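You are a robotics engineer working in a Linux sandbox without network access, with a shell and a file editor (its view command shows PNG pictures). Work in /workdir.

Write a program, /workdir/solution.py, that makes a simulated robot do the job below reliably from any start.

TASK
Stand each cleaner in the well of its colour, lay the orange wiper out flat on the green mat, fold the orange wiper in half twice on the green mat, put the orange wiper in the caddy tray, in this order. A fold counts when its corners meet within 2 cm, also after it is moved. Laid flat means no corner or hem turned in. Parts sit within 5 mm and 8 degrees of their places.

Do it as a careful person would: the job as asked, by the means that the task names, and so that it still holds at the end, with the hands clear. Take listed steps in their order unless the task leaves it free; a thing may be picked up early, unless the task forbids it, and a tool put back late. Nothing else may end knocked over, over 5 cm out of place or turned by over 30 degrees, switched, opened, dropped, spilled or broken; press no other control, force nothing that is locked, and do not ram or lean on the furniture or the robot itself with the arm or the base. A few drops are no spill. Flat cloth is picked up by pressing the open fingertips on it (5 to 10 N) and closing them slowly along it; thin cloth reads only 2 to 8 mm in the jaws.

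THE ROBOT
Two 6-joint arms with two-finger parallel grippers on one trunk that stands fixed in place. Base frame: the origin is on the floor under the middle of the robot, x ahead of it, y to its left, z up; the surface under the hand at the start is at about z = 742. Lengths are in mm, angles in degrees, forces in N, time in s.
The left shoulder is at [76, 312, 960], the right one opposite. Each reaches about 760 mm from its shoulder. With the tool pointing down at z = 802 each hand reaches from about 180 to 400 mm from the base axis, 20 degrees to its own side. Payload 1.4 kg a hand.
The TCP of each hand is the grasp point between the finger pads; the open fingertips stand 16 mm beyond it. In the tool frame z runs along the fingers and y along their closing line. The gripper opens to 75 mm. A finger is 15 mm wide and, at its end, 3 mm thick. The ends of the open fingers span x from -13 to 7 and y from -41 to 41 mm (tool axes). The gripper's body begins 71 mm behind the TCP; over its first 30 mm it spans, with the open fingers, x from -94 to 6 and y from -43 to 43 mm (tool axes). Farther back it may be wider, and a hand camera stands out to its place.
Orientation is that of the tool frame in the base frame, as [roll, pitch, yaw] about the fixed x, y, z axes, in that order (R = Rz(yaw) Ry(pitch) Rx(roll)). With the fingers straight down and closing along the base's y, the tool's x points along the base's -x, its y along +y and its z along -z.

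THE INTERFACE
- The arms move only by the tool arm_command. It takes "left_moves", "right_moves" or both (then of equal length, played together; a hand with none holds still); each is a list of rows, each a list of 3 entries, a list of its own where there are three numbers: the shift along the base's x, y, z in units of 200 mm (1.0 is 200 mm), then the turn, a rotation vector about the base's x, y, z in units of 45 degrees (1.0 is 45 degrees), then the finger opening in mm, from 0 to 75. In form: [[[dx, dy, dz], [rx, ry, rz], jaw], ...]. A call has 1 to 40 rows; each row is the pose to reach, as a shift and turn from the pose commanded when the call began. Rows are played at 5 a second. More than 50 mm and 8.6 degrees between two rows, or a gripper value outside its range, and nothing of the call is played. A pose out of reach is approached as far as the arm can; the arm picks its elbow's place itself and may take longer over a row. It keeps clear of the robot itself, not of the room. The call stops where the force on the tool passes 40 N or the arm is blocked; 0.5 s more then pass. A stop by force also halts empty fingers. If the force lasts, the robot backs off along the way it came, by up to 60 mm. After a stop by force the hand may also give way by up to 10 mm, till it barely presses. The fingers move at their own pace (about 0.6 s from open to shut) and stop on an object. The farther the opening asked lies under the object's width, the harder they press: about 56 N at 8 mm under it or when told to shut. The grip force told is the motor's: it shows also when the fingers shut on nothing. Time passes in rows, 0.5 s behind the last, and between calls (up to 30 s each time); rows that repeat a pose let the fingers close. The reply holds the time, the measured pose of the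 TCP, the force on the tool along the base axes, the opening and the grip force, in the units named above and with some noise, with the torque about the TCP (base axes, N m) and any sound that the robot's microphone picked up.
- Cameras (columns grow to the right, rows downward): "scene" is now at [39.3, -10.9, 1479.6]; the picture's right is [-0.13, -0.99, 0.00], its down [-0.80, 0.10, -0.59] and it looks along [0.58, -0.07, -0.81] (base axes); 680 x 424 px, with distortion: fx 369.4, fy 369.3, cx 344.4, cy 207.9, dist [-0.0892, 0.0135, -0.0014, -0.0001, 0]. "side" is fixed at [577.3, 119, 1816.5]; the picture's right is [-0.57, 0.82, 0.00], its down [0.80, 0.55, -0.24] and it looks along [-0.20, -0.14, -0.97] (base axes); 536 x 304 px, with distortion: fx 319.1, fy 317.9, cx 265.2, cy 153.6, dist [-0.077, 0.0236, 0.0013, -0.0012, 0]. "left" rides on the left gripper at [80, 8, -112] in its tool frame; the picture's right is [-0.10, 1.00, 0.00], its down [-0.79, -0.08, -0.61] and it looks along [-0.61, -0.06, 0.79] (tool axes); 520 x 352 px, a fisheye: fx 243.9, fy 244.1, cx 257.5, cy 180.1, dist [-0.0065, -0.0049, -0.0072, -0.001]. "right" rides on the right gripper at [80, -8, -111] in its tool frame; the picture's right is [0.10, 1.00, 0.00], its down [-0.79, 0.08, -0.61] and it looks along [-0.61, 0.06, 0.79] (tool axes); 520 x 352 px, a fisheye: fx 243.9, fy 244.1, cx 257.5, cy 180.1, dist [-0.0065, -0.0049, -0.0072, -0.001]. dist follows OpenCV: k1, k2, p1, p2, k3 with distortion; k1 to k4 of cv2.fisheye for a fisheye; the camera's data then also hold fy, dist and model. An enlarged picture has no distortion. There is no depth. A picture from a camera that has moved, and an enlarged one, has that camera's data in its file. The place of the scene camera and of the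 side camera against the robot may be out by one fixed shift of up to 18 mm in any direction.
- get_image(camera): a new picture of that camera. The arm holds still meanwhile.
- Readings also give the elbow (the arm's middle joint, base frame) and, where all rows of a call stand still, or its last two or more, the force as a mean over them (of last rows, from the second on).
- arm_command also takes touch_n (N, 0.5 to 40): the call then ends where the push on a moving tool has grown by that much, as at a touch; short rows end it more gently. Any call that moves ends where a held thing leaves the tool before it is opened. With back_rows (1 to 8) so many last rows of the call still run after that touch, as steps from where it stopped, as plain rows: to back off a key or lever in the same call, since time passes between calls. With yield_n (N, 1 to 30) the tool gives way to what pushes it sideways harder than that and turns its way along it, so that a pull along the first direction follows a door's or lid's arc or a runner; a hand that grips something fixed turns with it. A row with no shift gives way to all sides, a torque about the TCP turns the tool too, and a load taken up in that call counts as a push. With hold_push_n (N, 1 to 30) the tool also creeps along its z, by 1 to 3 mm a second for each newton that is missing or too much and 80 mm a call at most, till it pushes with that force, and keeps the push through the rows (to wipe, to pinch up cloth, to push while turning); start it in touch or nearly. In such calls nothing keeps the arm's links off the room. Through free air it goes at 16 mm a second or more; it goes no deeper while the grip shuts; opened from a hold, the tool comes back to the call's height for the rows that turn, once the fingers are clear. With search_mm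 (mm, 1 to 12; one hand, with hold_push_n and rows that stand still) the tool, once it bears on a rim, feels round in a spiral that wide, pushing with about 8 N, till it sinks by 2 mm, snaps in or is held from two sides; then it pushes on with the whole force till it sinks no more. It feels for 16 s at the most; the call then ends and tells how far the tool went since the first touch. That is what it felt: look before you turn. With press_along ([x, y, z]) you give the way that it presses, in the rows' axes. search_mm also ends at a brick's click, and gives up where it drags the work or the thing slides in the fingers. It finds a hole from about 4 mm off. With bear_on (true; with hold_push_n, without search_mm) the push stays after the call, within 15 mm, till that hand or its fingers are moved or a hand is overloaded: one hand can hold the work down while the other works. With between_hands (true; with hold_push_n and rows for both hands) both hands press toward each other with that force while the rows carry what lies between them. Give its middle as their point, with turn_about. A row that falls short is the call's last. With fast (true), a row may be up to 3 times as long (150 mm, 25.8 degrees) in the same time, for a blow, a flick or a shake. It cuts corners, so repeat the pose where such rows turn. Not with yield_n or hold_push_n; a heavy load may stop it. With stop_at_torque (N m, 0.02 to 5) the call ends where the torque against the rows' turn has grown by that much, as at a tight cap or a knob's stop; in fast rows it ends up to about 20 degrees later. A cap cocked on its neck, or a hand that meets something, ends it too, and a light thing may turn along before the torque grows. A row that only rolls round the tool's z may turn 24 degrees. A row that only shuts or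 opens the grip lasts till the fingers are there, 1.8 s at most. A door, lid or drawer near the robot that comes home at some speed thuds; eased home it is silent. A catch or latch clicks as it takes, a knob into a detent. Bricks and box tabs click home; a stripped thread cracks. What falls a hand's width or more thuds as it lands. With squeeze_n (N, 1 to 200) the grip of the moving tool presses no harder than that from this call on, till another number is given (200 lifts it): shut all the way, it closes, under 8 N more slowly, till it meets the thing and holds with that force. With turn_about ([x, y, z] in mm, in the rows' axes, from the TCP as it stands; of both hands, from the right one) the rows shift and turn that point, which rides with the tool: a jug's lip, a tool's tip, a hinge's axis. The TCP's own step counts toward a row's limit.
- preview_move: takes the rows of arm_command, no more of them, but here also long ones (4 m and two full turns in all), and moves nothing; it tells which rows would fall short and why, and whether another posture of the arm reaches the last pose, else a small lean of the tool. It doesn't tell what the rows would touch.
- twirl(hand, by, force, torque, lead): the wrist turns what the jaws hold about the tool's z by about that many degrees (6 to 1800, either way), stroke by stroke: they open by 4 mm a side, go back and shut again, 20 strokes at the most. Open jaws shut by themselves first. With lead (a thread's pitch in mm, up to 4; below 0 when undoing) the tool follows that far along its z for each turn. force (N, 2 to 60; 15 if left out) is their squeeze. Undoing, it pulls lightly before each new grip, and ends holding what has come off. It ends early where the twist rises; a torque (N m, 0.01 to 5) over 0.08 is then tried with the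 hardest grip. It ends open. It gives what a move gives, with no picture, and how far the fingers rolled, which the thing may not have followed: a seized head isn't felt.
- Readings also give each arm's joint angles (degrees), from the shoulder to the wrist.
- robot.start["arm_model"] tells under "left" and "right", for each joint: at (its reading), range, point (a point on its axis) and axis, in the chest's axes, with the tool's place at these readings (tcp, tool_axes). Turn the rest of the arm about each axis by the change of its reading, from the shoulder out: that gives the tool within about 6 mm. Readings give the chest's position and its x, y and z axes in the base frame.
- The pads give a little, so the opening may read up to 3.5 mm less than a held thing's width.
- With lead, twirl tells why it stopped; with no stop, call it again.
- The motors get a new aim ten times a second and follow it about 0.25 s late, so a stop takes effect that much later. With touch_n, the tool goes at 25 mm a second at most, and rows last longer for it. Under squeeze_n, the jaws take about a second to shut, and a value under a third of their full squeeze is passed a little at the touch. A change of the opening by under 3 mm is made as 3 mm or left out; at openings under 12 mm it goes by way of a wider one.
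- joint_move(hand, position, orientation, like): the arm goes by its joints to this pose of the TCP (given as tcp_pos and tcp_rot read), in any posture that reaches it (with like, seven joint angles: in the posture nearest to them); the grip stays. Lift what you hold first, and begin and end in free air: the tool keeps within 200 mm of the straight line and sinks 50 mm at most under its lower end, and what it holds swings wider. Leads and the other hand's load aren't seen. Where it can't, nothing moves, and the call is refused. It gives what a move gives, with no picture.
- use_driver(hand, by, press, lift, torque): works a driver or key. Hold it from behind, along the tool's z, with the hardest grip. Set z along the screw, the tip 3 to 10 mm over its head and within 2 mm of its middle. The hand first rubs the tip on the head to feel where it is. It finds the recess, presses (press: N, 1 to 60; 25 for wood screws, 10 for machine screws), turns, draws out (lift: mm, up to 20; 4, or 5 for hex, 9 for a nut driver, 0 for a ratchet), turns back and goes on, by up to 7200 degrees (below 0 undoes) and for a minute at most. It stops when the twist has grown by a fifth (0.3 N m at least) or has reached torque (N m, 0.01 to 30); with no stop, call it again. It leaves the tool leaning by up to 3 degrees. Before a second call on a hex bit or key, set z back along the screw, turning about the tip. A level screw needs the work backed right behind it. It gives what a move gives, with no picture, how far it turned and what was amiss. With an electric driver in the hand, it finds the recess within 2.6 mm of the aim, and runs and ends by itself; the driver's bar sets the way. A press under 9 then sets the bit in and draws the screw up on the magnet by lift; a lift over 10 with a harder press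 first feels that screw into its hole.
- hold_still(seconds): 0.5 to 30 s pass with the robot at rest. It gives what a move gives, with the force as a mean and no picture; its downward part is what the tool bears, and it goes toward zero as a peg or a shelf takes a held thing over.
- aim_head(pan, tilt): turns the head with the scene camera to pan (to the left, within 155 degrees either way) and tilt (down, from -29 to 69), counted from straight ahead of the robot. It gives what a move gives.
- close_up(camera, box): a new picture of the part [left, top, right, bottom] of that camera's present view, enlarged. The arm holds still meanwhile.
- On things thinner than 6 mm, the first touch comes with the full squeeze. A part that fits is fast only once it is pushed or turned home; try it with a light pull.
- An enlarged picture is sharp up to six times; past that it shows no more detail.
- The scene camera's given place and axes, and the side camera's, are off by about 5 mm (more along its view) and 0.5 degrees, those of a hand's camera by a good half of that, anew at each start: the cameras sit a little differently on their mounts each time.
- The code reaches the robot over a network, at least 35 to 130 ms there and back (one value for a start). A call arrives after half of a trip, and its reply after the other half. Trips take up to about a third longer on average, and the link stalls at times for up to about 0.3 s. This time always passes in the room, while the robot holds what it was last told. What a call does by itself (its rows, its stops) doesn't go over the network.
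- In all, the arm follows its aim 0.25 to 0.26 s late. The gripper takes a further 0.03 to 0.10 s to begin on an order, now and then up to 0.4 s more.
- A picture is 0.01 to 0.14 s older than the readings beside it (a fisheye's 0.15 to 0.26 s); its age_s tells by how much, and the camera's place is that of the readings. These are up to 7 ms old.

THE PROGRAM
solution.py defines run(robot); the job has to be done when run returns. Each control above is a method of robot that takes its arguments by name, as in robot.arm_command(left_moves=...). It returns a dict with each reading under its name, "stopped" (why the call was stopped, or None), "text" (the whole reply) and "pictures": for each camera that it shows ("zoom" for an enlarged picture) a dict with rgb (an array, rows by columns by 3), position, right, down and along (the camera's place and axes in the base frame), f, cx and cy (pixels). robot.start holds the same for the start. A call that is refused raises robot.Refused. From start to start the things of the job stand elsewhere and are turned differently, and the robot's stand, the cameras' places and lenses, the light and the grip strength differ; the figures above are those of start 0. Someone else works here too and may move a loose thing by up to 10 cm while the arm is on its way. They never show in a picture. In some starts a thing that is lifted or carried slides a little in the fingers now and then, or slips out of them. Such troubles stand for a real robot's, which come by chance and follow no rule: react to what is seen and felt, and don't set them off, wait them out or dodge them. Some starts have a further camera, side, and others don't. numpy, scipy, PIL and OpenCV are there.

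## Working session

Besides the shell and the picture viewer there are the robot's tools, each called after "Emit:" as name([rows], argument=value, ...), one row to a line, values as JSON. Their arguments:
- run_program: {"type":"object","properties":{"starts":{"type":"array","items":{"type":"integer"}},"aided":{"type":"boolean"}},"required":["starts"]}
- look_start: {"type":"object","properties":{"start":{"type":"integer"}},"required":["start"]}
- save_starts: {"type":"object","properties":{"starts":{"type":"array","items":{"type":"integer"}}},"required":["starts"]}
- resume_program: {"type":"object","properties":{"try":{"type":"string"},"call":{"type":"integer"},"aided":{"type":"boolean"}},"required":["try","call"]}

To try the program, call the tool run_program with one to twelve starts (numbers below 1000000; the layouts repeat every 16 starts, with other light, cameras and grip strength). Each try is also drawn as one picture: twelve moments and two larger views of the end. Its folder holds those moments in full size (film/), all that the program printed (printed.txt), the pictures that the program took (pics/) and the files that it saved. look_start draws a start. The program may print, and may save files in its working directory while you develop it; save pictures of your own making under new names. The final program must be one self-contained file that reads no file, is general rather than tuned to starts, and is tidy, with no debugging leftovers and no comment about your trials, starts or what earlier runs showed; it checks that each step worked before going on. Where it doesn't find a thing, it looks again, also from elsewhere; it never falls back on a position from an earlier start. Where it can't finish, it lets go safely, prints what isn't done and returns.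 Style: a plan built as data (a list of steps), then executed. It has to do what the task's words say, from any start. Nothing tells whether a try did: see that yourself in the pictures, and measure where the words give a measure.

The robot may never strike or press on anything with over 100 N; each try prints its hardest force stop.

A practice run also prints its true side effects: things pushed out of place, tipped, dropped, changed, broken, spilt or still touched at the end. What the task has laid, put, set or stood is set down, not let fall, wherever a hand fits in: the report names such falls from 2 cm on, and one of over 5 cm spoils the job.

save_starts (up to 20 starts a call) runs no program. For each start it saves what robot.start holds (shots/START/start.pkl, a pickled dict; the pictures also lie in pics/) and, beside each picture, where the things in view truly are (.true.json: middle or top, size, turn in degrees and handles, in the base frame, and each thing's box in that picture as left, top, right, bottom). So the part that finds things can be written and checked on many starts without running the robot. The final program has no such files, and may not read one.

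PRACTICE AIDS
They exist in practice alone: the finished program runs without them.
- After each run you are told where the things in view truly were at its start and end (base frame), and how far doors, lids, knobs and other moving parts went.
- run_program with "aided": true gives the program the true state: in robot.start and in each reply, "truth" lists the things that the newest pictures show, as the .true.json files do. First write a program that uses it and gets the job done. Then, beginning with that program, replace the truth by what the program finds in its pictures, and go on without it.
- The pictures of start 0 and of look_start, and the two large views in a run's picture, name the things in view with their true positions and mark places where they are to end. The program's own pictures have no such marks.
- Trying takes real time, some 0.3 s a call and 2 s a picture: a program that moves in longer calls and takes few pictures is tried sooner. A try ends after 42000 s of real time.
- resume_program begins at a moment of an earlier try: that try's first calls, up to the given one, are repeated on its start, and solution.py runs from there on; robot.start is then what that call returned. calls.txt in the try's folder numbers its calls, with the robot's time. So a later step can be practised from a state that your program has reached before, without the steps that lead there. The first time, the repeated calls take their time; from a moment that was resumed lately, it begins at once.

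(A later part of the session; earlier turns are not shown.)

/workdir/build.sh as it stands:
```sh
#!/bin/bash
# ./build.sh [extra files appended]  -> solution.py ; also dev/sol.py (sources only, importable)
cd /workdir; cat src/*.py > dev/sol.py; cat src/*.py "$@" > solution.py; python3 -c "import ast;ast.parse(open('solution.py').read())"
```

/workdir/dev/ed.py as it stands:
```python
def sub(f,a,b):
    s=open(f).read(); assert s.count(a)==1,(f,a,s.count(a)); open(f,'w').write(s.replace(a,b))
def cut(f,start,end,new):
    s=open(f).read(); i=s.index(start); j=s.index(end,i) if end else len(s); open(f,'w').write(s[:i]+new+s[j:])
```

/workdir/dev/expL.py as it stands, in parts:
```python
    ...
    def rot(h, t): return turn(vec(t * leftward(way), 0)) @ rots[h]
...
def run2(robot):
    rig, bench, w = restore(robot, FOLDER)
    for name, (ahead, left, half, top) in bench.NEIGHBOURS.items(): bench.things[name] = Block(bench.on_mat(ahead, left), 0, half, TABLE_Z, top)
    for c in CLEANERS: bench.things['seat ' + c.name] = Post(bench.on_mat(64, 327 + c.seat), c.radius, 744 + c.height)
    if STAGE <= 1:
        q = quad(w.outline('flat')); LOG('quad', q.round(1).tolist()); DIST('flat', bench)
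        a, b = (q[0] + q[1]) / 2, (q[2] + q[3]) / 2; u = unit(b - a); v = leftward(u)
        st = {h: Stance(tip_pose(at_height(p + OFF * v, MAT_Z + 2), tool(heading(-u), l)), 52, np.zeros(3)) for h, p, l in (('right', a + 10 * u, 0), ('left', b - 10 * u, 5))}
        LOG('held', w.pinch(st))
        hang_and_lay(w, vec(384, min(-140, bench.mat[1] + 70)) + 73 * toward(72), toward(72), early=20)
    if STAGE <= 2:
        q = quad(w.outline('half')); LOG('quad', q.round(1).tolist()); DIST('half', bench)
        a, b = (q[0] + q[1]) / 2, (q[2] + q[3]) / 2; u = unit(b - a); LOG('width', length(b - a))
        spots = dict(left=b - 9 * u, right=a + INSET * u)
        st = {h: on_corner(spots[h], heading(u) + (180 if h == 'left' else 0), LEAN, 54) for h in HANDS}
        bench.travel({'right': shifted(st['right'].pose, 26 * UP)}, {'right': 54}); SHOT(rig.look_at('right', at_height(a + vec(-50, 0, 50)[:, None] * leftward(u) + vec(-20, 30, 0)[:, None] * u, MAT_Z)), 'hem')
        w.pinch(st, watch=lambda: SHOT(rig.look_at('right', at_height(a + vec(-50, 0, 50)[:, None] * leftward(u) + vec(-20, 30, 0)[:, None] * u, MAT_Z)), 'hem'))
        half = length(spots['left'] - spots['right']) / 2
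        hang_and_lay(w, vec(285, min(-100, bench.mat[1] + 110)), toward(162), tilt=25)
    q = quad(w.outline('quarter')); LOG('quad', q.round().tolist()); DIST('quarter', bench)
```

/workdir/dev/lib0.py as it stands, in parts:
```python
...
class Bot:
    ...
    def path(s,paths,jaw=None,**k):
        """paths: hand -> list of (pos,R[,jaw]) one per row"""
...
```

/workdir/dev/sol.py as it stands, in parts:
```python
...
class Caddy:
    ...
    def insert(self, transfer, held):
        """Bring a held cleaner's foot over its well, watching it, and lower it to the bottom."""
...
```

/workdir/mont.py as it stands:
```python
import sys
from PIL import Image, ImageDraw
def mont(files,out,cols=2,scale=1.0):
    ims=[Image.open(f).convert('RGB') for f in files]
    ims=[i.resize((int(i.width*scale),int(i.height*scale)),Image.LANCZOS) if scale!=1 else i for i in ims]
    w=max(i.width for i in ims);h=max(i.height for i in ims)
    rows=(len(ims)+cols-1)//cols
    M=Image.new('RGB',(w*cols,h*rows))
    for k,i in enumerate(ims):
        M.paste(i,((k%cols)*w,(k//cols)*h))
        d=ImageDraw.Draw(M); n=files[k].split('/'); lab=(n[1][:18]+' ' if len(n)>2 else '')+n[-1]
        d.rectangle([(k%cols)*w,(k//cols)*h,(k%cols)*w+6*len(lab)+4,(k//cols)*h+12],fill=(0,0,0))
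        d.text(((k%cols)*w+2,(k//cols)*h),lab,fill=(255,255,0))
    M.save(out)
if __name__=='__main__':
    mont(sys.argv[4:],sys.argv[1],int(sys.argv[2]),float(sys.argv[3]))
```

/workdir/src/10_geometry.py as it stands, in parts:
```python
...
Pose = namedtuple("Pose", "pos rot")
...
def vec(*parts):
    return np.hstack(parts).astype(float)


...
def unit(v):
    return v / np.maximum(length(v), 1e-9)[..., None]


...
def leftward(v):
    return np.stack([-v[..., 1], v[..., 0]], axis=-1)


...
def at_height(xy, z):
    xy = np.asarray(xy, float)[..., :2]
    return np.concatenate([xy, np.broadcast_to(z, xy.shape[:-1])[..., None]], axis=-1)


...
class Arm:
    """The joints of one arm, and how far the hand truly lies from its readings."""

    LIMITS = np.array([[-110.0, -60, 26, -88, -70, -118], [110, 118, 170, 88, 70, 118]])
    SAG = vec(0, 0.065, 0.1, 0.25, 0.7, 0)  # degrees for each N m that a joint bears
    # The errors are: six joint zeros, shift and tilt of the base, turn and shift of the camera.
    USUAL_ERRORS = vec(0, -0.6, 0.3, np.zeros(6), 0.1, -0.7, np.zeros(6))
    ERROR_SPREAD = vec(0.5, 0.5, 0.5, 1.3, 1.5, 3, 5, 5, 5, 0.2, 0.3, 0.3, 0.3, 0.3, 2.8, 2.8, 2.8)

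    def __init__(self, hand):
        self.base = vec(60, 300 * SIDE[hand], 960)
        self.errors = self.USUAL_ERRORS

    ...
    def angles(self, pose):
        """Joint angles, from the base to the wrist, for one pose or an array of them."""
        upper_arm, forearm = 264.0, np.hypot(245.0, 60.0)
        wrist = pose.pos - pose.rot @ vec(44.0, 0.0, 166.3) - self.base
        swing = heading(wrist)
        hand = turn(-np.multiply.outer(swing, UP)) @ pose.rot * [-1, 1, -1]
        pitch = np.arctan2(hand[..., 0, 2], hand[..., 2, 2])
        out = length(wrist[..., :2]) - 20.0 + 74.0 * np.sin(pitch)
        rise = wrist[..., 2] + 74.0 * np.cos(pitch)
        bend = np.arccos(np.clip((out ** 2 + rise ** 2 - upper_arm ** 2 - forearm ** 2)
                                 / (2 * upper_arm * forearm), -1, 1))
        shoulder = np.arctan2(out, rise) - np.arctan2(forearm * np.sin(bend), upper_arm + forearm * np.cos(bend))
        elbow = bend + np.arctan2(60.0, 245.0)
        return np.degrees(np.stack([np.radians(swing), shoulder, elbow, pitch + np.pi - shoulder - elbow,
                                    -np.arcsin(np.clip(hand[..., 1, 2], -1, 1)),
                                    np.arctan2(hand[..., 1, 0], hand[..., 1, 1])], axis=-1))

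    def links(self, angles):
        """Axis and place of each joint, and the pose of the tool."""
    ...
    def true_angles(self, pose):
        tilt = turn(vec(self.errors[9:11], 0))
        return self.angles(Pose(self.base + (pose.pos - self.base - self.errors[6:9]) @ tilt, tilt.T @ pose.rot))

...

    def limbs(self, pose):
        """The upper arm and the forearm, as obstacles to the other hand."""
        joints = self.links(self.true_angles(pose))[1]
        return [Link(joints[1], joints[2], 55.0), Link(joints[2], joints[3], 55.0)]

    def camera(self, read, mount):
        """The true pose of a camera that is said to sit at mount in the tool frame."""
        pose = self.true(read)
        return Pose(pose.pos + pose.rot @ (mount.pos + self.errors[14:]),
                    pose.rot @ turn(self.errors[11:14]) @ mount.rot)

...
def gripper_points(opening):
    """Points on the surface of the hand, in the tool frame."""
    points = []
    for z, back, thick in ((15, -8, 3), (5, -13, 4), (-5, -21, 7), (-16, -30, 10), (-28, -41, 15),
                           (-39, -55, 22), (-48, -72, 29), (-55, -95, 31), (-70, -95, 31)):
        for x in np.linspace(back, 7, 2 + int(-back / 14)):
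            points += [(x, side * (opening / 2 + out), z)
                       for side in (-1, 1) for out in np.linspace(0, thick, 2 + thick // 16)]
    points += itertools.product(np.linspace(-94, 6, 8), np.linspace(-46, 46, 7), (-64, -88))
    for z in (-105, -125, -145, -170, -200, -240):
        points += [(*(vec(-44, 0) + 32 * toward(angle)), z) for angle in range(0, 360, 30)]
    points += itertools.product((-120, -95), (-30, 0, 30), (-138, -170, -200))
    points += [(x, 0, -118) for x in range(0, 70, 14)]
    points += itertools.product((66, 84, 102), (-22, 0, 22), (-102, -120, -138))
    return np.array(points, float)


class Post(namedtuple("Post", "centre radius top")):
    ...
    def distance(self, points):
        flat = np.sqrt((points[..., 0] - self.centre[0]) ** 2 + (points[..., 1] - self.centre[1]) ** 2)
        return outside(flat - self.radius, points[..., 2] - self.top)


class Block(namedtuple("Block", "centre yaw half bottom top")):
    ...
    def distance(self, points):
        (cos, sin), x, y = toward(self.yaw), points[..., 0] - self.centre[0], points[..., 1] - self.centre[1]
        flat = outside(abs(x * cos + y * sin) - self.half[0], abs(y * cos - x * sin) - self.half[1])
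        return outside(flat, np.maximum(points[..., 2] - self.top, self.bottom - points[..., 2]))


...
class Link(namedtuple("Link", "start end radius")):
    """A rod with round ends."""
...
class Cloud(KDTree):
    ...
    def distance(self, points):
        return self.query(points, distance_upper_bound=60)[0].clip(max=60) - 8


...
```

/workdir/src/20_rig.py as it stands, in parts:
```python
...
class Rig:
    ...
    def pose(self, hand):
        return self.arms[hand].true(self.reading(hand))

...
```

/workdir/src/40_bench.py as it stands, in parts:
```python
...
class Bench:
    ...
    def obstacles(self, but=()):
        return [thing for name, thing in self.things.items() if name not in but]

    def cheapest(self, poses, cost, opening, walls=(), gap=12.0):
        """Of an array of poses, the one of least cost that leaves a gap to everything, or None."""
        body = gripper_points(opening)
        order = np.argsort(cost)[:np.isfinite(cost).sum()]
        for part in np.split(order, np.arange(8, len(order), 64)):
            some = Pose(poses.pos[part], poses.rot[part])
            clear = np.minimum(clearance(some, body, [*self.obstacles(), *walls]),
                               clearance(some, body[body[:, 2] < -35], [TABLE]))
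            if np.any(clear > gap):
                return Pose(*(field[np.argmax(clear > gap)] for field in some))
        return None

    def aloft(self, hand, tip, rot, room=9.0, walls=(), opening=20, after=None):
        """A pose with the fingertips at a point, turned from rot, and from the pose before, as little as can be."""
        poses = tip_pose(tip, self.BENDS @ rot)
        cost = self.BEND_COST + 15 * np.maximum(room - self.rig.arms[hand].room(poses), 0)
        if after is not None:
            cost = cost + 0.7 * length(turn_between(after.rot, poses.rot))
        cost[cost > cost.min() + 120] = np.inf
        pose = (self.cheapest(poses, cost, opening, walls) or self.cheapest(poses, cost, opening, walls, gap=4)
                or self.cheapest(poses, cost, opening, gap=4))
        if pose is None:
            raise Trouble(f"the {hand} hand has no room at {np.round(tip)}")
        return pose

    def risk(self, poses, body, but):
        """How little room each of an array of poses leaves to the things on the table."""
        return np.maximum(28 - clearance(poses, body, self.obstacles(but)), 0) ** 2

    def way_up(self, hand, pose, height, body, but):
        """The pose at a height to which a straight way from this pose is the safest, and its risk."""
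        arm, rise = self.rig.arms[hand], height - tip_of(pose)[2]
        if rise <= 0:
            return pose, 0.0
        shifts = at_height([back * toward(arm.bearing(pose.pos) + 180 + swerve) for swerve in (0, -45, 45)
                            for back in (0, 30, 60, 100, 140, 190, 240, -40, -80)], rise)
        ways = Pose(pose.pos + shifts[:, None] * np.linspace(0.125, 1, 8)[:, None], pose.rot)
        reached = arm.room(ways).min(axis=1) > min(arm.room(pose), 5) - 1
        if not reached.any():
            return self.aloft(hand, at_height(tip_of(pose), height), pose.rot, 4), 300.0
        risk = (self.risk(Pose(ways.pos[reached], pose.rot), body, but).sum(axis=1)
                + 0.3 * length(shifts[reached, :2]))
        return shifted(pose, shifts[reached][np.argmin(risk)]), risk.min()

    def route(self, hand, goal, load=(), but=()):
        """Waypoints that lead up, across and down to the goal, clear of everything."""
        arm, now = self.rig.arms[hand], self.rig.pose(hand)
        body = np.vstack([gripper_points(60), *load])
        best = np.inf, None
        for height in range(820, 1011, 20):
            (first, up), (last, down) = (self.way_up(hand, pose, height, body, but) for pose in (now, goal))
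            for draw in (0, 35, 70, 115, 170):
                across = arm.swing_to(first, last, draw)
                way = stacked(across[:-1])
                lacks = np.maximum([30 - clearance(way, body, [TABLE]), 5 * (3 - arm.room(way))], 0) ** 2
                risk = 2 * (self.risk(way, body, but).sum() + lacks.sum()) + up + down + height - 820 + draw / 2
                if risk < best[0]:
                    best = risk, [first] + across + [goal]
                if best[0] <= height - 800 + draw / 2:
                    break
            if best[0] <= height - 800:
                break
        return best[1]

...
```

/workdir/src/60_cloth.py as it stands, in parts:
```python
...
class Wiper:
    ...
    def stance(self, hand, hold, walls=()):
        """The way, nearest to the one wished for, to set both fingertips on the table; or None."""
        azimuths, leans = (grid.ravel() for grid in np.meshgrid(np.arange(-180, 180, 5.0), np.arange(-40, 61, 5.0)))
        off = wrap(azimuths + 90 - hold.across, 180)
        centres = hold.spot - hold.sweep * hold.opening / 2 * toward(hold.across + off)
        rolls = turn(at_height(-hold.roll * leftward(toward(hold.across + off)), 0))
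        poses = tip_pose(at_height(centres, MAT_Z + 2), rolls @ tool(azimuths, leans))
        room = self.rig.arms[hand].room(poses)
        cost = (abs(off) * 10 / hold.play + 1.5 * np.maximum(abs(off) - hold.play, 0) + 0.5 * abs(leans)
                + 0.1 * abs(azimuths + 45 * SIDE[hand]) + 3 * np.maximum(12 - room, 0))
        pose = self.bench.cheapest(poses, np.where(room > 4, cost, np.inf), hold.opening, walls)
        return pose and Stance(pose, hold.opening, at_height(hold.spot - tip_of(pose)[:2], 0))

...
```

```bash
cd /workdir && cat dev/expG.py dev/expI.py dev/expK.py dev/last.sh /tmp/dry/k.py dev/fake.py dev/ed.py
```

```text
def P3(bench, x, y, z): return at_height(bench.on_mat(x, y), MAT_Z + z)
def TC(bench): return np.array(TRUTH('orange wiper')['own_corners']) - vec(TRUTH('green mat')['top'])

def drag(w, shape):
    rig, bench = w.rig, w.bench; X = 365 - bench.mat[0]; b = shape.points; c = shape.middle
    free = np.min([length(b - p) for p in w.last_held], axis=0) if w.last_held else length(b - c) - .5 * np.maximum(b[:, 0] - c[0], 0)
    k = np.argmax(free + .3 * np.clip(shape.bend, 0, 90) - 2 * np.maximum(215 - b[:, 0], 0))
    st = w.stances({'right': Hold(b[k] + shape.inward(k) * 20, heading(shape.inward(k)), 60)})
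    if not st: raise Trouble('no stance')
    MARK([b[k]]); left = c[1] < bench.mat[1] - 110
    if w.pinch(st):
        path = [(-320, 420), (-210, 370), (160, 40), (172, 18)] if left else [(170, 410), (60, 360), (-305, 40), (-320, 18)]
        w.carry({'right': [at_height(rig.tip('right'), 950), P3(bench, X, *path[0])]})
        w.carry({'right': [P3(bench, X, *p) for p in path[1:]]})
    w.let_go(['right'])

def corner_hold(shape, k, other, G):
    c, u, v = shape.vertex(k)
    if abs(v @ unit(other - c)) > abs(u @ unit(other - c)): u, v = v, u
    d = unit(u + v)
    return {0: Hold(c + 14 * d, heading(d), 30, 56, 0), 1: Hold(c + 22 * d, heading(d) + 90, 12, 46, 0), 2: Hold(c + 34 * u + 8 * v, heading(u), 12, 50, 1),
            3: Hold(c + 11 * u + 24 * v, heading(v), 12, 46, 1), 4: Hold(c + 30 * d, heading(d), 12, 46, 1)}[G]

def pairs(w, shape, G):
    found = []
    for k, flaw in shape.corners():
        free = min([280] + [length(shape[k] - p) for p in w.last_held])
        for way in (1, -1):
            end, worth = shape.straight_from(k, way)
            free2 = min([280] + [length(shape[end] - p) for p in w.last_held]); skew = abs(wrap(heading(shape[end] - shape[k]) - 90, 180))
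            found.append((0.3 * worth + 0.2 * free + 0.12 * free2 - flaw - 0.15 * skew, k, end, flaw, worth, free))
    for score, k, end, flaw, worth, free in sorted(found, reverse=True):
        if score < 60: break
        along = unit(shape[end] - shape[k]); holds = []
        for j, o in ((k, end), (end, k)):
            if shape.bend[j] > 45: holds.append(corner_hold(shape, j, shape[o], G))
            else: holds.append(Hold(shape[j] + 8 * shape.inward(j) - (25 if shape.bend[j] < -10 else 0) * along, heading(along) + 90, 45))
        if length(holds[0].spot - holds[1].spot) < 95: continue
        holds.sort(key=lambda h: -h.spot[1])
        for order in (holds, holds[::-1]):
            line = heading(order[0].spot - order[1].spot)
            st = abs(wrap(line - 90)) < 85 and w.stances(dict(zip(HANDS, order)))
            if st:
                LOG('PAIR score', score, 'flaw', flaw, 'worth', worth, 'free', free, 'len', length(shape[end] - shape[k]), 'bend', shape.bend[k], shape.bend[end], 'line', line)
                MARK([h.spot for h in holds]); return st

def lay(w, st, G, R, flip, watch):
    rig, bench = w.rig, w.bench; X = lambda x: x - bench.mat[0]; c0 = TC(bench)
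    ids = [np.argmin(length(c0[:, :2] + bench.mat - (tip_of(st[h].pose) + st[h].shift)[:2])) for h in HANDS]
    body = np.sign(c0[:, 0].mean() + bench.mat[0] - np.mean([st[h].pose.pos[0] for h in HANDS]))
    held = w.pinch(st)
    if len(held) < 2:
        LOG('MISS', held); rig.move({h: shifted(rig.pose(h), -12 * UP) for h in HANDS}); w.let_go(HANDS); w.last_held = []; return
    def both(lst, az=None, step=36):
        w.carry({h: [P3(bench, x, y + SIDE[h] * gap / 2, z) for x, y, gap, z in lst] for h in HANDS}, az, step)
    gap = length(rig.tip('left') - rig.tip('right')); turned = wrap(90 - heading(rig.tip('left') - rig.tip('right')))
    now = {h: heading(-leftward(rig.pose(h).rot[:2, 1])) + turned for h in HANDS}
    way = -1 if G == 0 else (body if flip else -body)
    az = {'left': -85, 'right': 85 if now['right'] > -10 else -85}
    if G in (1, 2): az = {h: np.clip(now[h], -100, 70) for h in HANDS} if G == 2 or not flip else {h: -now[h] if abs(now[h]) < 60 else now[h] for h in HANDS}
    w.carry({h: [at_height(rig.tip(h), MAT_Z + 120)] for h in HANDS})
    top = np.hypot(285, max(265 - gap, 0)) + 20
    both([(X(430), max(125 - gap / 2, 0), gap - 8, top)], az)
    gap = w.stretch() - 3; y = max(125 - gap / 2, 0); depth = np.hypot(280, max(265 - gap, 0)); ws = [rig.width(h) for h in HANDS]
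    start = min(215, X(600)) if way < 0 else max(-200, X(215)); end = 140 if way > 0 else -140 if gap > 220 else max(-140, X(262))
    both([(start, y, gap, depth + 10)], step=25); rig.wait(.8); SHOT(rig.look('scene'), 'hang'); LOG('hang', rig.tip('left') - vec(bench.mat, 742), TC(bench).round().tolist())
    h = {1: 24, 2: 12, 3: 12}[R]
    path = [(start + 55 * way, y, gap, depth - 15), (end - 35 * way, y, gap, h + 16), (end, y, gap, h)]
    if watch:
        for p in [path[0]] + list(np.linspace(path[0], path[1], 6)[1:]) + [path[2]]:
            both([p], step=24); SHOT(rig.look('right'), 'watch'); LOG('watch', rig.tip('left') - vec(bench.mat, 742), TC(bench).round().tolist())
    else: both(path, step=26)
    c1 = TC(bench); tips = [rig.tip(h) - vec(bench.mat, 742) for h in HANDS]
    if R == 2 and G:
        rig.stand(dict.fromkeys(HANDS, vec([0] * 7, np.linspace(0, 50, 8), 50)), hold_push_n=4, press_along=[0, 0, -1])
        rig.move({h: shifted(rig.pose(h), 30 * UP) for h in HANDS}, step=15); w.let_go(HANDS, 50)
    elif R == 3 and G:
        rig.try_move({h: shifted(rig.pose(h), vec(way * 18, SIDE[h] * 20, 0)) for h in HANDS}, step=8, jaws=dict.fromkeys(HANDS, 16)); w.let_go(HANDS, 16)
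    else: w.let_go(HANDS, 45)
    return dict(ids=ids, way=way, gap=gap, ws=ws, tips=tips, c1=c1, c0=c0)

def run2(robot):
    rig, bench, w = setup(robot); rng = np.random.default_rng(START + 50); last = None; trials = []; watched = False
    for step in range(16):
        shape = w.outline(f's{step}' + (f' G{last["G"]}R{last["R"]}F{last["flip"]}' if last and last['G'] else ''))
        if last: last.update(c2=TC(bench), open=TRUTH('orange wiper')['lies_open'], step=step); trials.append(last); KEEP('trials', trials); last = None
        if rig.state['t'] > 370: break
        G = rng.choice([1, 2, 3, 3, 4, 4]) if shape.share > .66 else 0; R = rng.choice([1, 2, 3]) if G else 1; flip = rng.choice([0, 1])
        try:
            st = step and pairs(w, shape, G)
            if st:
                watch = G and not watched and START % 3 == 0; watched = watched or watch
                last = lay(w, st, G, R, flip, watch)
                if last: last.update(G=G, R=R, flip=flip, share=shape.share)
            else: drag(w, shape)
        except Trouble as e:
            LOG('TROUBLE', e); HAND('left'); HAND('right')
            held = w.holding()
            if held: rig.try_move({h: bench.aloft(h, at_height(rig.tip(h), 790), rig.pose(h).rot) for h in held})
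            w.let_go(HANDS); w.last_held = []

def run2(robot):
    rig = Rig(robot); bench = Bench(rig); caddy = Caddy(bench)
    bench.park(*HANDS); bench.find_mat(); LOG('mat', bench.mat, bench.mat_yaw, rig.scene_error.pos, TRUTH('green mat')['top'])
    LOG('unseen', caddy.survey(), 'row', caddy.row.middle - vec(bench.mat, 0), caddy.row.yaw)
    for h in HANDS: bench.true_arm(h)
    for attempt in range(7):
        unseen = caddy.survey()
        LOG('unseen', [c.colour for c in unseen], 'seated', [c.colour for c in caddy.seated])
        for c in unseen: caddy.rods.pop(c, None); caddy.seated.discard(c)
        if len(caddy.seated) + len(unseen) == 4: break
        t = caddy.choose()
        try:
            caddy.move(t)
        except Trouble as e:
            LOG('TROUBLE', e); HAND(t.hand); SHOT(rig.look('scene'), 'trouble'); SHOT(rig.look(t.hand), 'trouble')
        bench.park(t.hand)
    save(rig, bench)

def TC(bench): return np.array(TRUTH('orange wiper')['own_corners']) + vec(bench.mat - TRUTH('green mat')['top'][:2], 0)
def DIST(tag, bench):
    c = TC(bench); LOG(tag, 'C', c.round().astype(int).tolist(), 'd', [int(length(c[i] - c[j])) for i, j in ((0, 1), (1, 2), (2, 3), (3, 0), (0, 2), (1, 3))], 'top', TRUTH('orange wiper')['top_z'])

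def quad(shape):
    """corners anticlockwise: near right, far right, far left, near left"""
    yaw = wrap(cv2.minAreaRect(np.float32(shape.points))[2], 90)
    normals = toward(yaw + vec(180, 270, 0, 90)); out = shape.points @ normals.T
    side = np.argmax(out - out.max(axis=0), axis=1); lines = []
    for k in range(4):
        p = shape.points[side == k]; t = p @ leftward(normals[k]); p = p[abs(t - (t.max() + t.min()) / 2) < 0.42 * np.ptp(t)]
        vx, vy, x, y = cv2.fitLine(np.float32(p), cv2.DIST_L1, 0, .01, .01).ravel(); n = vec(-vy, vx); lines.append((n, n @ vec(x, y)))
    return np.array([np.linalg.solve([lines[k][0], lines[(k + 1) % 4][0]], [lines[k][1], lines[(k + 1) % 4][1]]) for k in range(4)])


def lead(w, legs, step=30):
    """legs: list of {hand: (tip, wished rot)}"""
    rig = w.rig; routes = {h: [] for h in legs[0]}
    last = {h: Pose(rig.tip(h), rig.pose(h).rot) for h in routes}
    for leg in legs:
        leg = {h: Pose(*p) for h, p in leg.items()}
        count = 1 + int(max(max(length(leg[h].pos - last[h].pos) / 70, length(turn_between(last[h].rot, leg[h].rot)) / 20) for h in leg))
        for share in np.arange(1, count + 1) / count:
            now = {h: between(last[h], leg[h], share) for h in leg}
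            for h, walls in walls_between({h: p.pos for h, p in now.items()}).items():
                routes[h].append(w.bench.aloft(h, now[h].pos, now[h].rot, walls=walls, opening=4, after=(routes[h] or [rig.pose(h)])[-1]))
        last = leg
    rig.move(routes, step)

def peek(w, hand, tag='mid'):
    rig, bench = w.rig, w.bench
    SHOT(rig.look_at('scene', at_height(bench.on_mat(vec(-200, 200), vec(-260, 260)), 760)), tag); SHOT(rig.look(hand), tag); DIST(tag, bench)

def double(w, holds, ends, way, swivel=0, tilt=35, low=14, apart=0):
    rig, bench = w.rig, w.bench
    st = w.stances(holds); MARK([h.spot for h in holds.values()])
    if not st: raise Trouble('no stance')
    held = w.pinch(st); LOG('held', held, [rig.width(h) for h in holds])
    if len(held) < len(holds): raise Trouble('miss')
    rots = {h: rig.pose(h).rot for h in holds}; first = list(holds)[-1]
    rots = {h: turn(vec(-apart * leftward(toward(holds[h].across)), 0)) @ rots[h] for h in holds}
    lead(w, [{h: (at_height(holds[h].spot, MAT_Z + 165), rots[h]) for h in holds}], 22)
    peek(w, first, 'hang')
    def leg(back, z, t): return {h: (at_height(ends[h] - back * way, MAT_Z + z), turn(vec(t * leftward(way), 0)) @ turn(swivel * UP) @ rots[h]) for h in holds}
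    lead(w, [leg(215, 150, 0)])
    lead(w, [leg(150, 108, 0.2 * tilt), leg(100, 66, .6 * tilt)], 24); peek(w, first)
    lead(w, [leg(40, low + 8, tilt), leg(0, low, tilt)], 20); peek(w, first, 'end')
    w.let_go(list(holds), 30)

def run2(robot):
    rig, bench, w = restore(robot, FOLDER)
    for name, (ahead, left, half, top) in bench.NEIGHBOURS.items(): bench.things[name] = Block(bench.on_mat(ahead, left), 0, half, TABLE_Z, top)
    for c in CLEANERS: bench.things['seat ' + c.name] = Post(bench.on_mat(64, 327 + c.seat), c.radius, 744 + c.height)
    if STAGE <= 1:
        q = quad(w.outline('flat')); LOG('quad', q.round().tolist()); DIST('flat', bench)
        a, b = (q[0] + q[1]) / 2, (q[2] + q[3]) / 2; u = unit(b - a); half = length(b - a) / 2 - 10
        double(w, {'left': Hold(b - 10 * u, heading(u) + 90, 8, 52), 'right': Hold(a + 10 * u, heading(u) + 90, 8, 52)},
               {h: bench.on_mat(-70, SIDE[h] * half) for h in HANDS}, vec(-1, 0))
    if STAGE <= 2:
        q = quad(w.outline('half')); LOG('quad', q.round().tolist()); DIST('half', bench)
        a, b = (q[0] + q[3]) / 2, (q[1] + q[2]) / 2; u = unit(b - a); half = (length(b - a) - 22 - DEPTH) / 2
        double(w, {'left': Hold(a + 22 * u, heading(u), 8, 40, 1, ROLL), 'right': Hold(b - DEPTH * u, heading(-u), 8, DEPTH + 16, 1, ROLL)},
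               {h: bench.on_mat(-10 - SIDE[h] * half, 130) for h in HANDS}, vec(0, 1), tilt=25, apart=8)
    q = quad(w.outline('quarter')); LOG('quad', q.round().tolist()); DIST('quarter', bench)
#!/bin/bash
cd /workdir; R=$(ls -d runs/* | tail -1); echo $R; cut -c1-170 $R/dev.log | grep -v " up \| corners"; rm -f v/m.png; python mont.py v/m.png ${1:-4} ${2:-0.6} $R/my/*.jpg
import sys,time; sys.path[:0]=['/workdir','/workdir/dev']
import solution as S, numpy as np, os
from fake import Fake
from solution import *
if os.path.exists('dev.log'): os.remove('dev.log')
S.MARK=lambda *a:0; S.SHOT=lambda *a,**k:0; S.DIST=lambda *a:0; S.HAND=lambda *a:0
for st,mat in ((8,(360,-95)),(2,(410,-245)),(1,(360,-245)),(11,(360,-45)),(14,(410,-95))):
    r=Fake(st); rig=Rig(r); bench=Bench(rig); bench.mat=vec(mat); w=Wiper(bench); S._DEV['rig']=rig
    bench.things.update(caddy=Block(bench.on_mat(-35, 325), 0, (131, 100), 740, 778))
    P={h:rig.pose(h) for h in HANDS}; J={h:75 for h in HANDS}; worst=[99,99,99,99]
    def check(h,p,R,j):
        P[h]=rig.arms[h].true(Pose(p,R)); J[h]=j; room=rig.arms[h].room(P[h]); c=clearance(P[h],gripper_points(j),bench.obstacles())
        g=KDTree(placed(P[OTHER[h]],gripper_points(J[OTHER[h]]))).query(placed(P[h],gripper_points(j)))[0].min()
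        l=clearance(P[h],gripper_points(j),rig.arms[OTHER[h]].limbs(P[OTHER[h]])); worst[:]=np.minimum(worst,[room,c,g,l])
    r.check=check
    def arm_command(_f=r.arm_command,**k):
        if 'left_moves' in k and 'right_moves' in k:
            r.check=None; p0={h:rig.reading(h) for h in HANDS}; out=_f(**k); r.check=check
            for rows in zip(k['left_moves'],k['right_moves']):
                for h,(d,t,j) in zip(HANDS,rows): P[h]=rig.arms[h].true(Pose(p0[h].pos+200*vec(d),turn(45*vec(t))@p0[h].rot)); J[h]=j
                for h,(d,t,j) in zip(HANDS,rows): check(h,p0[h].pos+200*vec(d),turn(45*vec(t))@p0[h].rot,j)
            return out
        return _f(**k)
    r.arm_command=arm_command
    S.restore=lambda *a:(rig,bench,w)
    def poly(pts):
        pts=np.array(pts,float); return Outline(np.vstack([np.linspace(a,b,int(length(b-a)/2),endpoint=False) for a,b in zip(pts,np.roll(pts,-1,0))]))
    def rect(x0,x1,y0,y1): return poly([(x0,y0),(x1,y0),(x1,y1),(x0,y1)])
    def ol(tag):
        print('  ',tag,round(r.s['t']),'room/clear/gap',np.round(worst)); worst[:]=[99,99,99,99]
        y=np.clip(-130,mat[1]-42,mat[1]+42); x0=190 if st==8 else 245
        return dict(flat=rect(x0,x0+296,y-148,y+148),half=poly([vec(384,min(-140,mat[1]+70))+a*146*toward(-18)+b*75*toward(72) for a,b in ((-1,-1),(1,-1),(1,1),(-1,1))]),quarter=rect(275,420,-195,-45))[tag]
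    w.outline=ol
    t=time.time(); bench.park(*HANDS); print(mat)
    try: run2(r)
    except Trouble as e: print(e)
    print('cpu',time.time()-t)
"""kinematic dry run of solution.py with a fake robot (no vision)"""
import sys,pickle,numpy as np,os
from scipy.spatial.transform import Rotation as Rt
class Fake:
    class Refused(Exception): pass
    def __init__(s,start): 
        s.start=pickle.load(open(f'/workdir/shots/{start}/start.pkl','rb')); s.s={k:v for k,v in s.start.items() if k!='pictures'}; s.check=None
    def arm_command(s,**k):
        for h in ('left','right'):
            rows=k.get(h+'_moves')
            if not rows: continue
            p0=np.array(s.s[h+'_tcp_pos']); R0=Rt.from_euler('xyz',s.s[h+'_tcp_rot'],degrees=True); p,R=p0,R0
            for d,r,j in rows:
                pn=p0+200*np.array(d); Rn=Rt.from_rotvec(45*np.array(r),degrees=True)*R0
                if np.linalg.norm(pn-p)>50 or np.degrees((Rn*R.inv()).magnitude())>8.6: raise s.Refused('step')
                p,R=pn,Rn
                if s.check: s.check(h,p,R.as_matrix(),j)
            s.s[h+'_tcp_pos']=list(p); s.s[h+'_tcp_rot']=list(R.as_euler('xyz',degrees=True)); s.s[h+'_width']=max(j,2)
        s.s['t']+=.5+len(rows or k.get('left_moves'))/5
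        return dict(s.s,stopped=None,text='')
    def __getattr__(s,n): return lambda **k: dict(s.s,stopped=None,text='',pictures=dict(s.start['pictures'],zoom=s.start['pictures']['scene']))
def sub(f,a,b):
    s=open(f).read(); assert s.count(a)==1,(f,a,s.count(a)); open(f,'w').write(s.replace(a,b))
def cut(f,start,end,new):
    s=open(f).read(); i=s.index(start); j=s.index(end,i) if end else len(s); open(f,'w').write(s[:i]+new+s[j:])
```

View /workdir/start0/pics/000_scene.png

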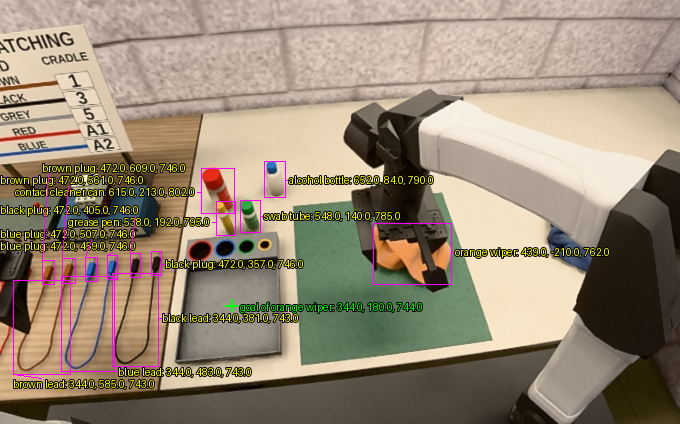

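```bash
cd /workdir && cat > /tmp/e.py <<'EOF'
import sys; sys.path.insert(0,'dev')
from ed import *
g='src/10_geometry.py'
cut(g,'    def limbs(self, pose):','    def camera(self','''    def motor(self, pose):
        """The middle of the motor that stands out from the wrist, for one pose or an array of them."""
        wrist = pose.pos - pose.rot @ self.WRIST
        return wrist + 70 * unit(np.cross(pose.rot[..., 2], at_height(leftward(wrist[..., :2] - self.base[:2]), 0)))

    def limbs(self, pose):
        """The upper arm, the forearm and the wrist, as obstacles to the other hand."""
        joints, motor = self.links(self.true_angles(pose))[1], self.motor(pose)
        return [Link(joints[1], joints[2], 60.0), Link(joints[2], joints[3], 55.0),
                Link(joints[3], motor, self.MOTOR), Link(joints[4], motor, self.MOTOR)]

    def clearance(self, pose, points, obstacles):
        """The least distance from points of the tool, and from the wrist's motor, to the obstacles."""
        motor = self.motor(pose)
        return np.min([clearance(pose, points, obstacles)]
                      + [thing.distance(motor) - self.MOTOR for thing in obstacles if not isinstance(thing, Wall)], axis=0)

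''')
sub(g,'wrist = pose.pos - pose.rot @ vec(44.0, 0.0, 166.3) - self.base','wrist = pose.pos - pose.rot @ self.WRIST - self.base')
sub(g,'    SAG = vec(','    WRIST, MOTOR = vec(44.0, 0.0, 166.3), 42.0  # from the wrist to the TCP; the radius of the wrist\'s motor\n    SAG = vec(')
sub(g,'    points += itertools.product((-120, -95), (-30, 0, 30), (-138, -170, -200))\n','')
sub(g,'return self.query(points, distance_upper_bound=60)[0].clip(max=60) - 8','return self.query(points, distance_upper_bound=90)[0].clip(max=90) - 8')
b='src/40_bench.py'
sub(b,'def cheapest(self, poses, cost','def cheapest(self, hand, poses, cost')
sub(b,'np.minimum(clearance(some, body, [*self.obstacles(), *walls]),','np.minimum(self.rig.arms[hand].clearance(some, body, [*self.obstacles(), *walls]),')
sub(b,'''(self.cheapest(poses, cost, opening, walls) or self.cheapest(poses, cost, opening, walls, gap=4)
                or self.cheapest(poses, cost, opening, gap=4))''','''(self.cheapest(hand, poses, cost, opening, walls) or self.cheapest(hand, poses, cost, opening, walls, gap=4)
                or self.cheapest(hand, poses, cost, opening, gap=4))''')
sub(b,'def risk(self, poses, body, but):','def risk(self, arm, poses, body, but):')
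sub(b,'28 - clearance(poses, body, self.obstacles(but))','28 - arm.clearance(poses, body, self.obstacles(but))')
sub(b,'self.risk(Pose(ways','self.risk(arm, Pose(ways')
sub(b,'self.risk(way, body','self.risk(arm, way, body')
sub('src/60_cloth.py','self.bench.cheapest(poses,','self.bench.cheapest(hand, poses,')
e='dev/expL.py'
s=open(e).read().replace('205','185').replace("LEAN, 54) for h","LEAN[h], 54) for h"); open(e,'w').write(s)
EOF
python /tmp/e.py; echo "FOLDER='/workdir/runs/013_start8'; STAGE=1; OFF=6; INSET=2; LEAN=dict(left=22,right=38)" > dev/cfg.py
sed -i 's/l=clearance(P\[h\],gripper_points(j),rig.arms/l=rig.arms[h].clearance(P[h],gripper_points(j),rig.arms/; s/c=clearance(P\[h\]/c=rig.arms[h].clearance(P[h]/' /tmp/dry/k.py
./build.sh dev/devtools.py dev/setup.py dev/expL.py dev/cfg.py && cd /tmp/dry && time python k.py; ls /workdir/runs/013_start8
```

```text
(360, -95)
   flat 5 room/clear/gap [ 7. 99. 99. 99.]
   half 35 room/clear/gap [ 9. 10. 65. 14.]
   quarter 68 room/clear/gap [10. 12. 31. 59.]
cpu 5.22156286239624
(410, -245)
   flat 3 room/clear/gap [12. 94. 99. 99.]
   half 34 room/clear/gap [10.  3. 58. 15.]
   quarter 67 room/clear/gap [ 9. -2. 31. 57.]
cpu 5.896819829940796
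(360, -245)
   flat 3 room/clear/gap [15. 99. 99. 99.]
   half 34 room/clear/gap [10.  3. 63. 15.]
   quarter 68 room/clear/gap [ 8. -5. 31. 57.]
cpu 7.545201063156128
(360, -45)
   flat 4 room/clear/gap [13. 99. 99. 99.]
   half 35 room/clear/gap [ 9. 10. 65. 14.]
   quarter 68 room/clear/gap [10. 12. 31. 59.]
cpu 6.3580615520477295
(410, -95)
   flat 5 room/clear/gap [14. 99. 99. 99.]
   half 36 room/clear/gap [ 9. 10. 63. 14.]
   quarter 68 room/clear/gap [10. 12. 31. 59.]
cpu 7.016257047653198
calib_left.pkl
calib_right.pkl
calls.txt
dev.log
film.png
my
printed.txt
solution.py
state.pkl
trials.pkl
real	0m32.672s
user	0m31.028s
sys	0m1.818s
```

Emit:
resume_program(try="013_start8", call=137, aided=true)

```text
refused: try: one of 017_start7, 018_start8, 019_start8, 020_start8, 021_start8, 022_start8, 023_start8, 024_start8, 025_start8, 026_start8, 027_start8, 027_start0
```

```bash
cd /workdir && head -3 runs/026_start8/calls.txt | cut -c1-150; sed -n 134,142p runs/026_start8/calls.txt | cut -c1-150; wc -l runs/026_start8/calls.txt
```

```text
1 3.0 s arm_command
2 4.5 s aim_head
3 4.6 s get_image
134 275.0 s arm_command
135 281.0 s arm_command
136 284.6 s arm_command
137 284.8 s close_up
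138 284.9 s get_image
139 285.0 s get_image
140 285.1 s get_image
141 285.2 s close_up
142 288.9 s arm_command
150 runs/026_start8/calls.txt
```

Emit:
resume_program(try="026_start8", call=137, aided=true)

```text
start 8: the program ran to its end; ended at 370 s after 44 calls; force stops 0; side effects: none; picture: runs/028_start8/film.png
truly, at the start (base frame, mm): contact cleaner can middle [688.0, 130.0, 802.0], turned 134.0 degrees; alcohol bottle middle [607.0, 212.0, 790.0], turned -26.0 degrees; swab tube middle [502.0, 162.0, 785.0], turned -116.0 degrees; grease pen middle [617.0, 310.0, 795.0], turned -88.0 degrees; orange wiper middle [334.0, -63.0, 764.0], its own corners [[382.0, 26.0, 750.0], [389.0, -71.0, 743.0], [308.0, -124.0, 743.0], [319.0, 15.0, 789.0]], 21% lying open; green mat top [360.0, -95.0, 742.0], turned 90.0 degrees; caddy tray top [294.0, 230.0, 744.0], turned 90.0 degrees; cleaning caddy middle [325.0, 230.0, 759.0], turned -90.0 degrees; black plug middle [422.0, 407.0, 746.0], turned -90.0 degrees; black lead middle [294.0, 431.0, 743.0]; black plug middle [422.0, 455.0, 746.0], turned -90.0 degrees; blue plug middle [422.0, 509.0, 746.0], turned -90.0 degrees; blue lead middle [294.0, 533.0, 743.0]; blue plug middle [422.0, 557.0, 746.0], turned -90.0 degrees; brown plug middle [422.0, 611.0, 746.0], turned -90.0 degrees; brown lead middle [294.0, 635.0, 743.0]
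truly, at the end (base frame, mm): contact cleaner can middle [688.0, 130.0, 802.0], turned 134.0 degrees; alcohol bottle middle [607.0, 212.0, 790.0], turned -26.0 degrees; swab tube middle [502.0, 162.0, 785.0], turned -116.0 degrees; grease pen middle [617.0, 310.0, 795.0], turned -88.0 degrees; orange wiper middle [353.0, -121.0, 751.0], its own corners [[407.0, -227.0, 743.0], [377.0, -217.0, 743.0], [392.0, -132.0, 747.0], [409.0, -195.0, 757.0]], 31% lying open; green mat top [360.0, -95.0, 742.0], turned 90.0 degrees; caddy tray top [294.0, 230.0, 744.0], turned 90.0 degrees; blue work t-shirt middle [374.0, -616.0, 786.0], its own corners (two of the hem, then the upper outer ends) [[472.0, -659.0, 742.0], [440.0, -640.0, 741.0], [471.0, -576.0, 770.0], [470.0, -590.0, 744.0]], the middle of its top edge [315.0, -595.0, 819.0], 12% lying open; blue lead middle [294.0, 533.0, 743.0]; black lead middle [294.0, 431.0, 743.0]; blue plug middle [422.0, 509.0, 746.0], turned -90.0 degrees; black plug middle [422.0, 455.0, 746.0], turned -90.0 degrees; blue plug middle [422.0, 557.0, 746.0], turned -90.0 degrees; black plug middle [422.0, 407.0, 746.0], turned -90.0 degrees; brown lead middle [294.0, 635.0, 743.0]; brown plug middle [422.0, 611.0, 746.0], turned -90.0 degrees
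```

```bash
cd /workdir && dev/last.sh 4 0.7
```

```text
runs/028_start8
[1 t285] quad [[188.1, -218.3], [475.6, -222.9], [482.4, 64.1], [189.7, 73.8]]
[1 t285] flat C [[478, -224, 752], [485, 67, 743], [196, 77, 746], [190, -219, 756]] d [291, 289, 296, 288, 412, 411] top 756.0
[6 t297] down [ 326.  -210.5  744. ] right tip [ 326.3 -210.1  746.1] az -90.8 lean -0.4 F [-2.0, -2.1, 12.5] w 52.1 0.3
[6 t297] down [329.9  59.  744. ] left tip [329.8  58.9 744.2] az -90.8 lean 4.9 F [-1.4, 1.3, 9.1] w 51.7 0.1
[7 t301]   stop: stopped in row 7 (left hand): the held thing left the tool; the commanded pose is now the measured one
[8 t304] shut right tip [ 327.9 -207.1  746. ] az -90.4 lean -1.1 F [-1.9, -1.4, 7.4] w 2.3 56.2
[8 t304] shut left tip [325.7  60.8 744.1] az -90.2 lean 4.2 F [-1.8, 1.3, 7.1] w 2.3 56.0
[9 t306] held ['right', 'left']
[9 t306] swivel 71.7
[10 t308] lifted left tip [325.9  61.1 907.1] az -90.3 lean 4.6 F [0.0, -0.8, -1.8] w 2.3 55.7
[10 t308] lifted right tip [ 327.1 -208.   907.4] az -90.4 lean -1.0 F [0.9, -0.2, -2.1] w 2.3 55.9
[12 t312] hang C [[499, -294, 764], [218, -229, 746], [199, -232, 781], [473, -329, 792]] d [288, 39, 290, 51, 306, 277] top 904.0
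[14 t315] end C [[516, -243, 743], [233, -166, 758], [228, -131, 751], [509, -224, 758]] d [293, 36, 296, 25, 309, 282] top 767.0
[14 t315] end left tip [280.7 -30.4 757.1] az -17.6 lean 3.4 F [2.3, -2.1, -2.7] w 2.3 55.5
[14 t315] end right tip [ 533.3 -116.7  754.4] az -30.3 lean 5.8 F [-1.8, -2.2, 0.8] w 2.3 55.9
[19 t326] quad [[222.4, -169.2], [505.7, -244.6], [547.1, -120.5], [273.1, -13.3]]
[19 t326] half C [[516, -243, 743], [233, -166, 758], [230, -131, 751], [509, -225, 758]] d [293, 35, 294, 24, 307, 282] top 764.0
[19 t326] width 147.4
[26 t339] down [405.8 -80.  748.1] left tip [405.9 -80.6 744.6] az -108.0 lean 22.1 F [2.9, -2.1, 11.3] w 54.0 0.1
[26 t339] down [ 365.8 -201.7  749.3] right tip [ 366.8 -201.4  749.4] az 71.9 lean 38.5 F [0.1, -2.9, 6.5] w 54.0 0.2
[28 t348] shut left tip [404.  -80.8 744.4] az -107.9 lean 22.9 F [-3.3, 2.5, 6.0] w 1.9 55.7
[28 t348] shut right tip [ 366.  -197.3  749.4] az 72.0 lean 39.8 F [-3.9, -0.2, 9.1] w 2.3 33.5
[30 t349] swivel 0.0
[31 t352] lifted left tip [406.9 -80.7 907. ] az -107.9 lean 31.8 F [-0.5, 1.5, -2.2] w 1.9 56.2
[31 t352] lifted right tip [ 366.2 -200.9  906. ] az 71.8 lean 38.7 F [-0.2, 0.4, -1.7] w 1.9 56.2
[33 t353] hang C [[447, -217, 743], [410, -213, 779], [417, -152, 776], [478, -196, 762]] d [51, 61, 76, 41, 78, 72] top 915.0
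[35 t357] end C [[402, -216, 743], [372, -207, 743], [387, -123, 749], [404, -186, 756]] d [31, 85, 65, 32, 94, 40] top 772.0
[35 t357] end left tip [308.3 -39.3 755.8] az -105.7 lean 28.5 F [1.7, -1.0, -1.6] w 1.9 56.7
[35 t357] end right tip [ 269.  -158.5  756.4] az 74.8 lean 29.6 F [-1.0, -1.1, 0.4] w 1.9 56.5
[41 t370] quad [[246.0, -163.0], [400.0, -213.0], [457.0, -70.0], [310.0, -22.0]]
[41 t370] quarter C [[402, -217, 743], [372, -207, 743], [387, -122, 747], [404, -185, 757]] d [31, 86, 66, 34, 96, 41] top 765.0
```

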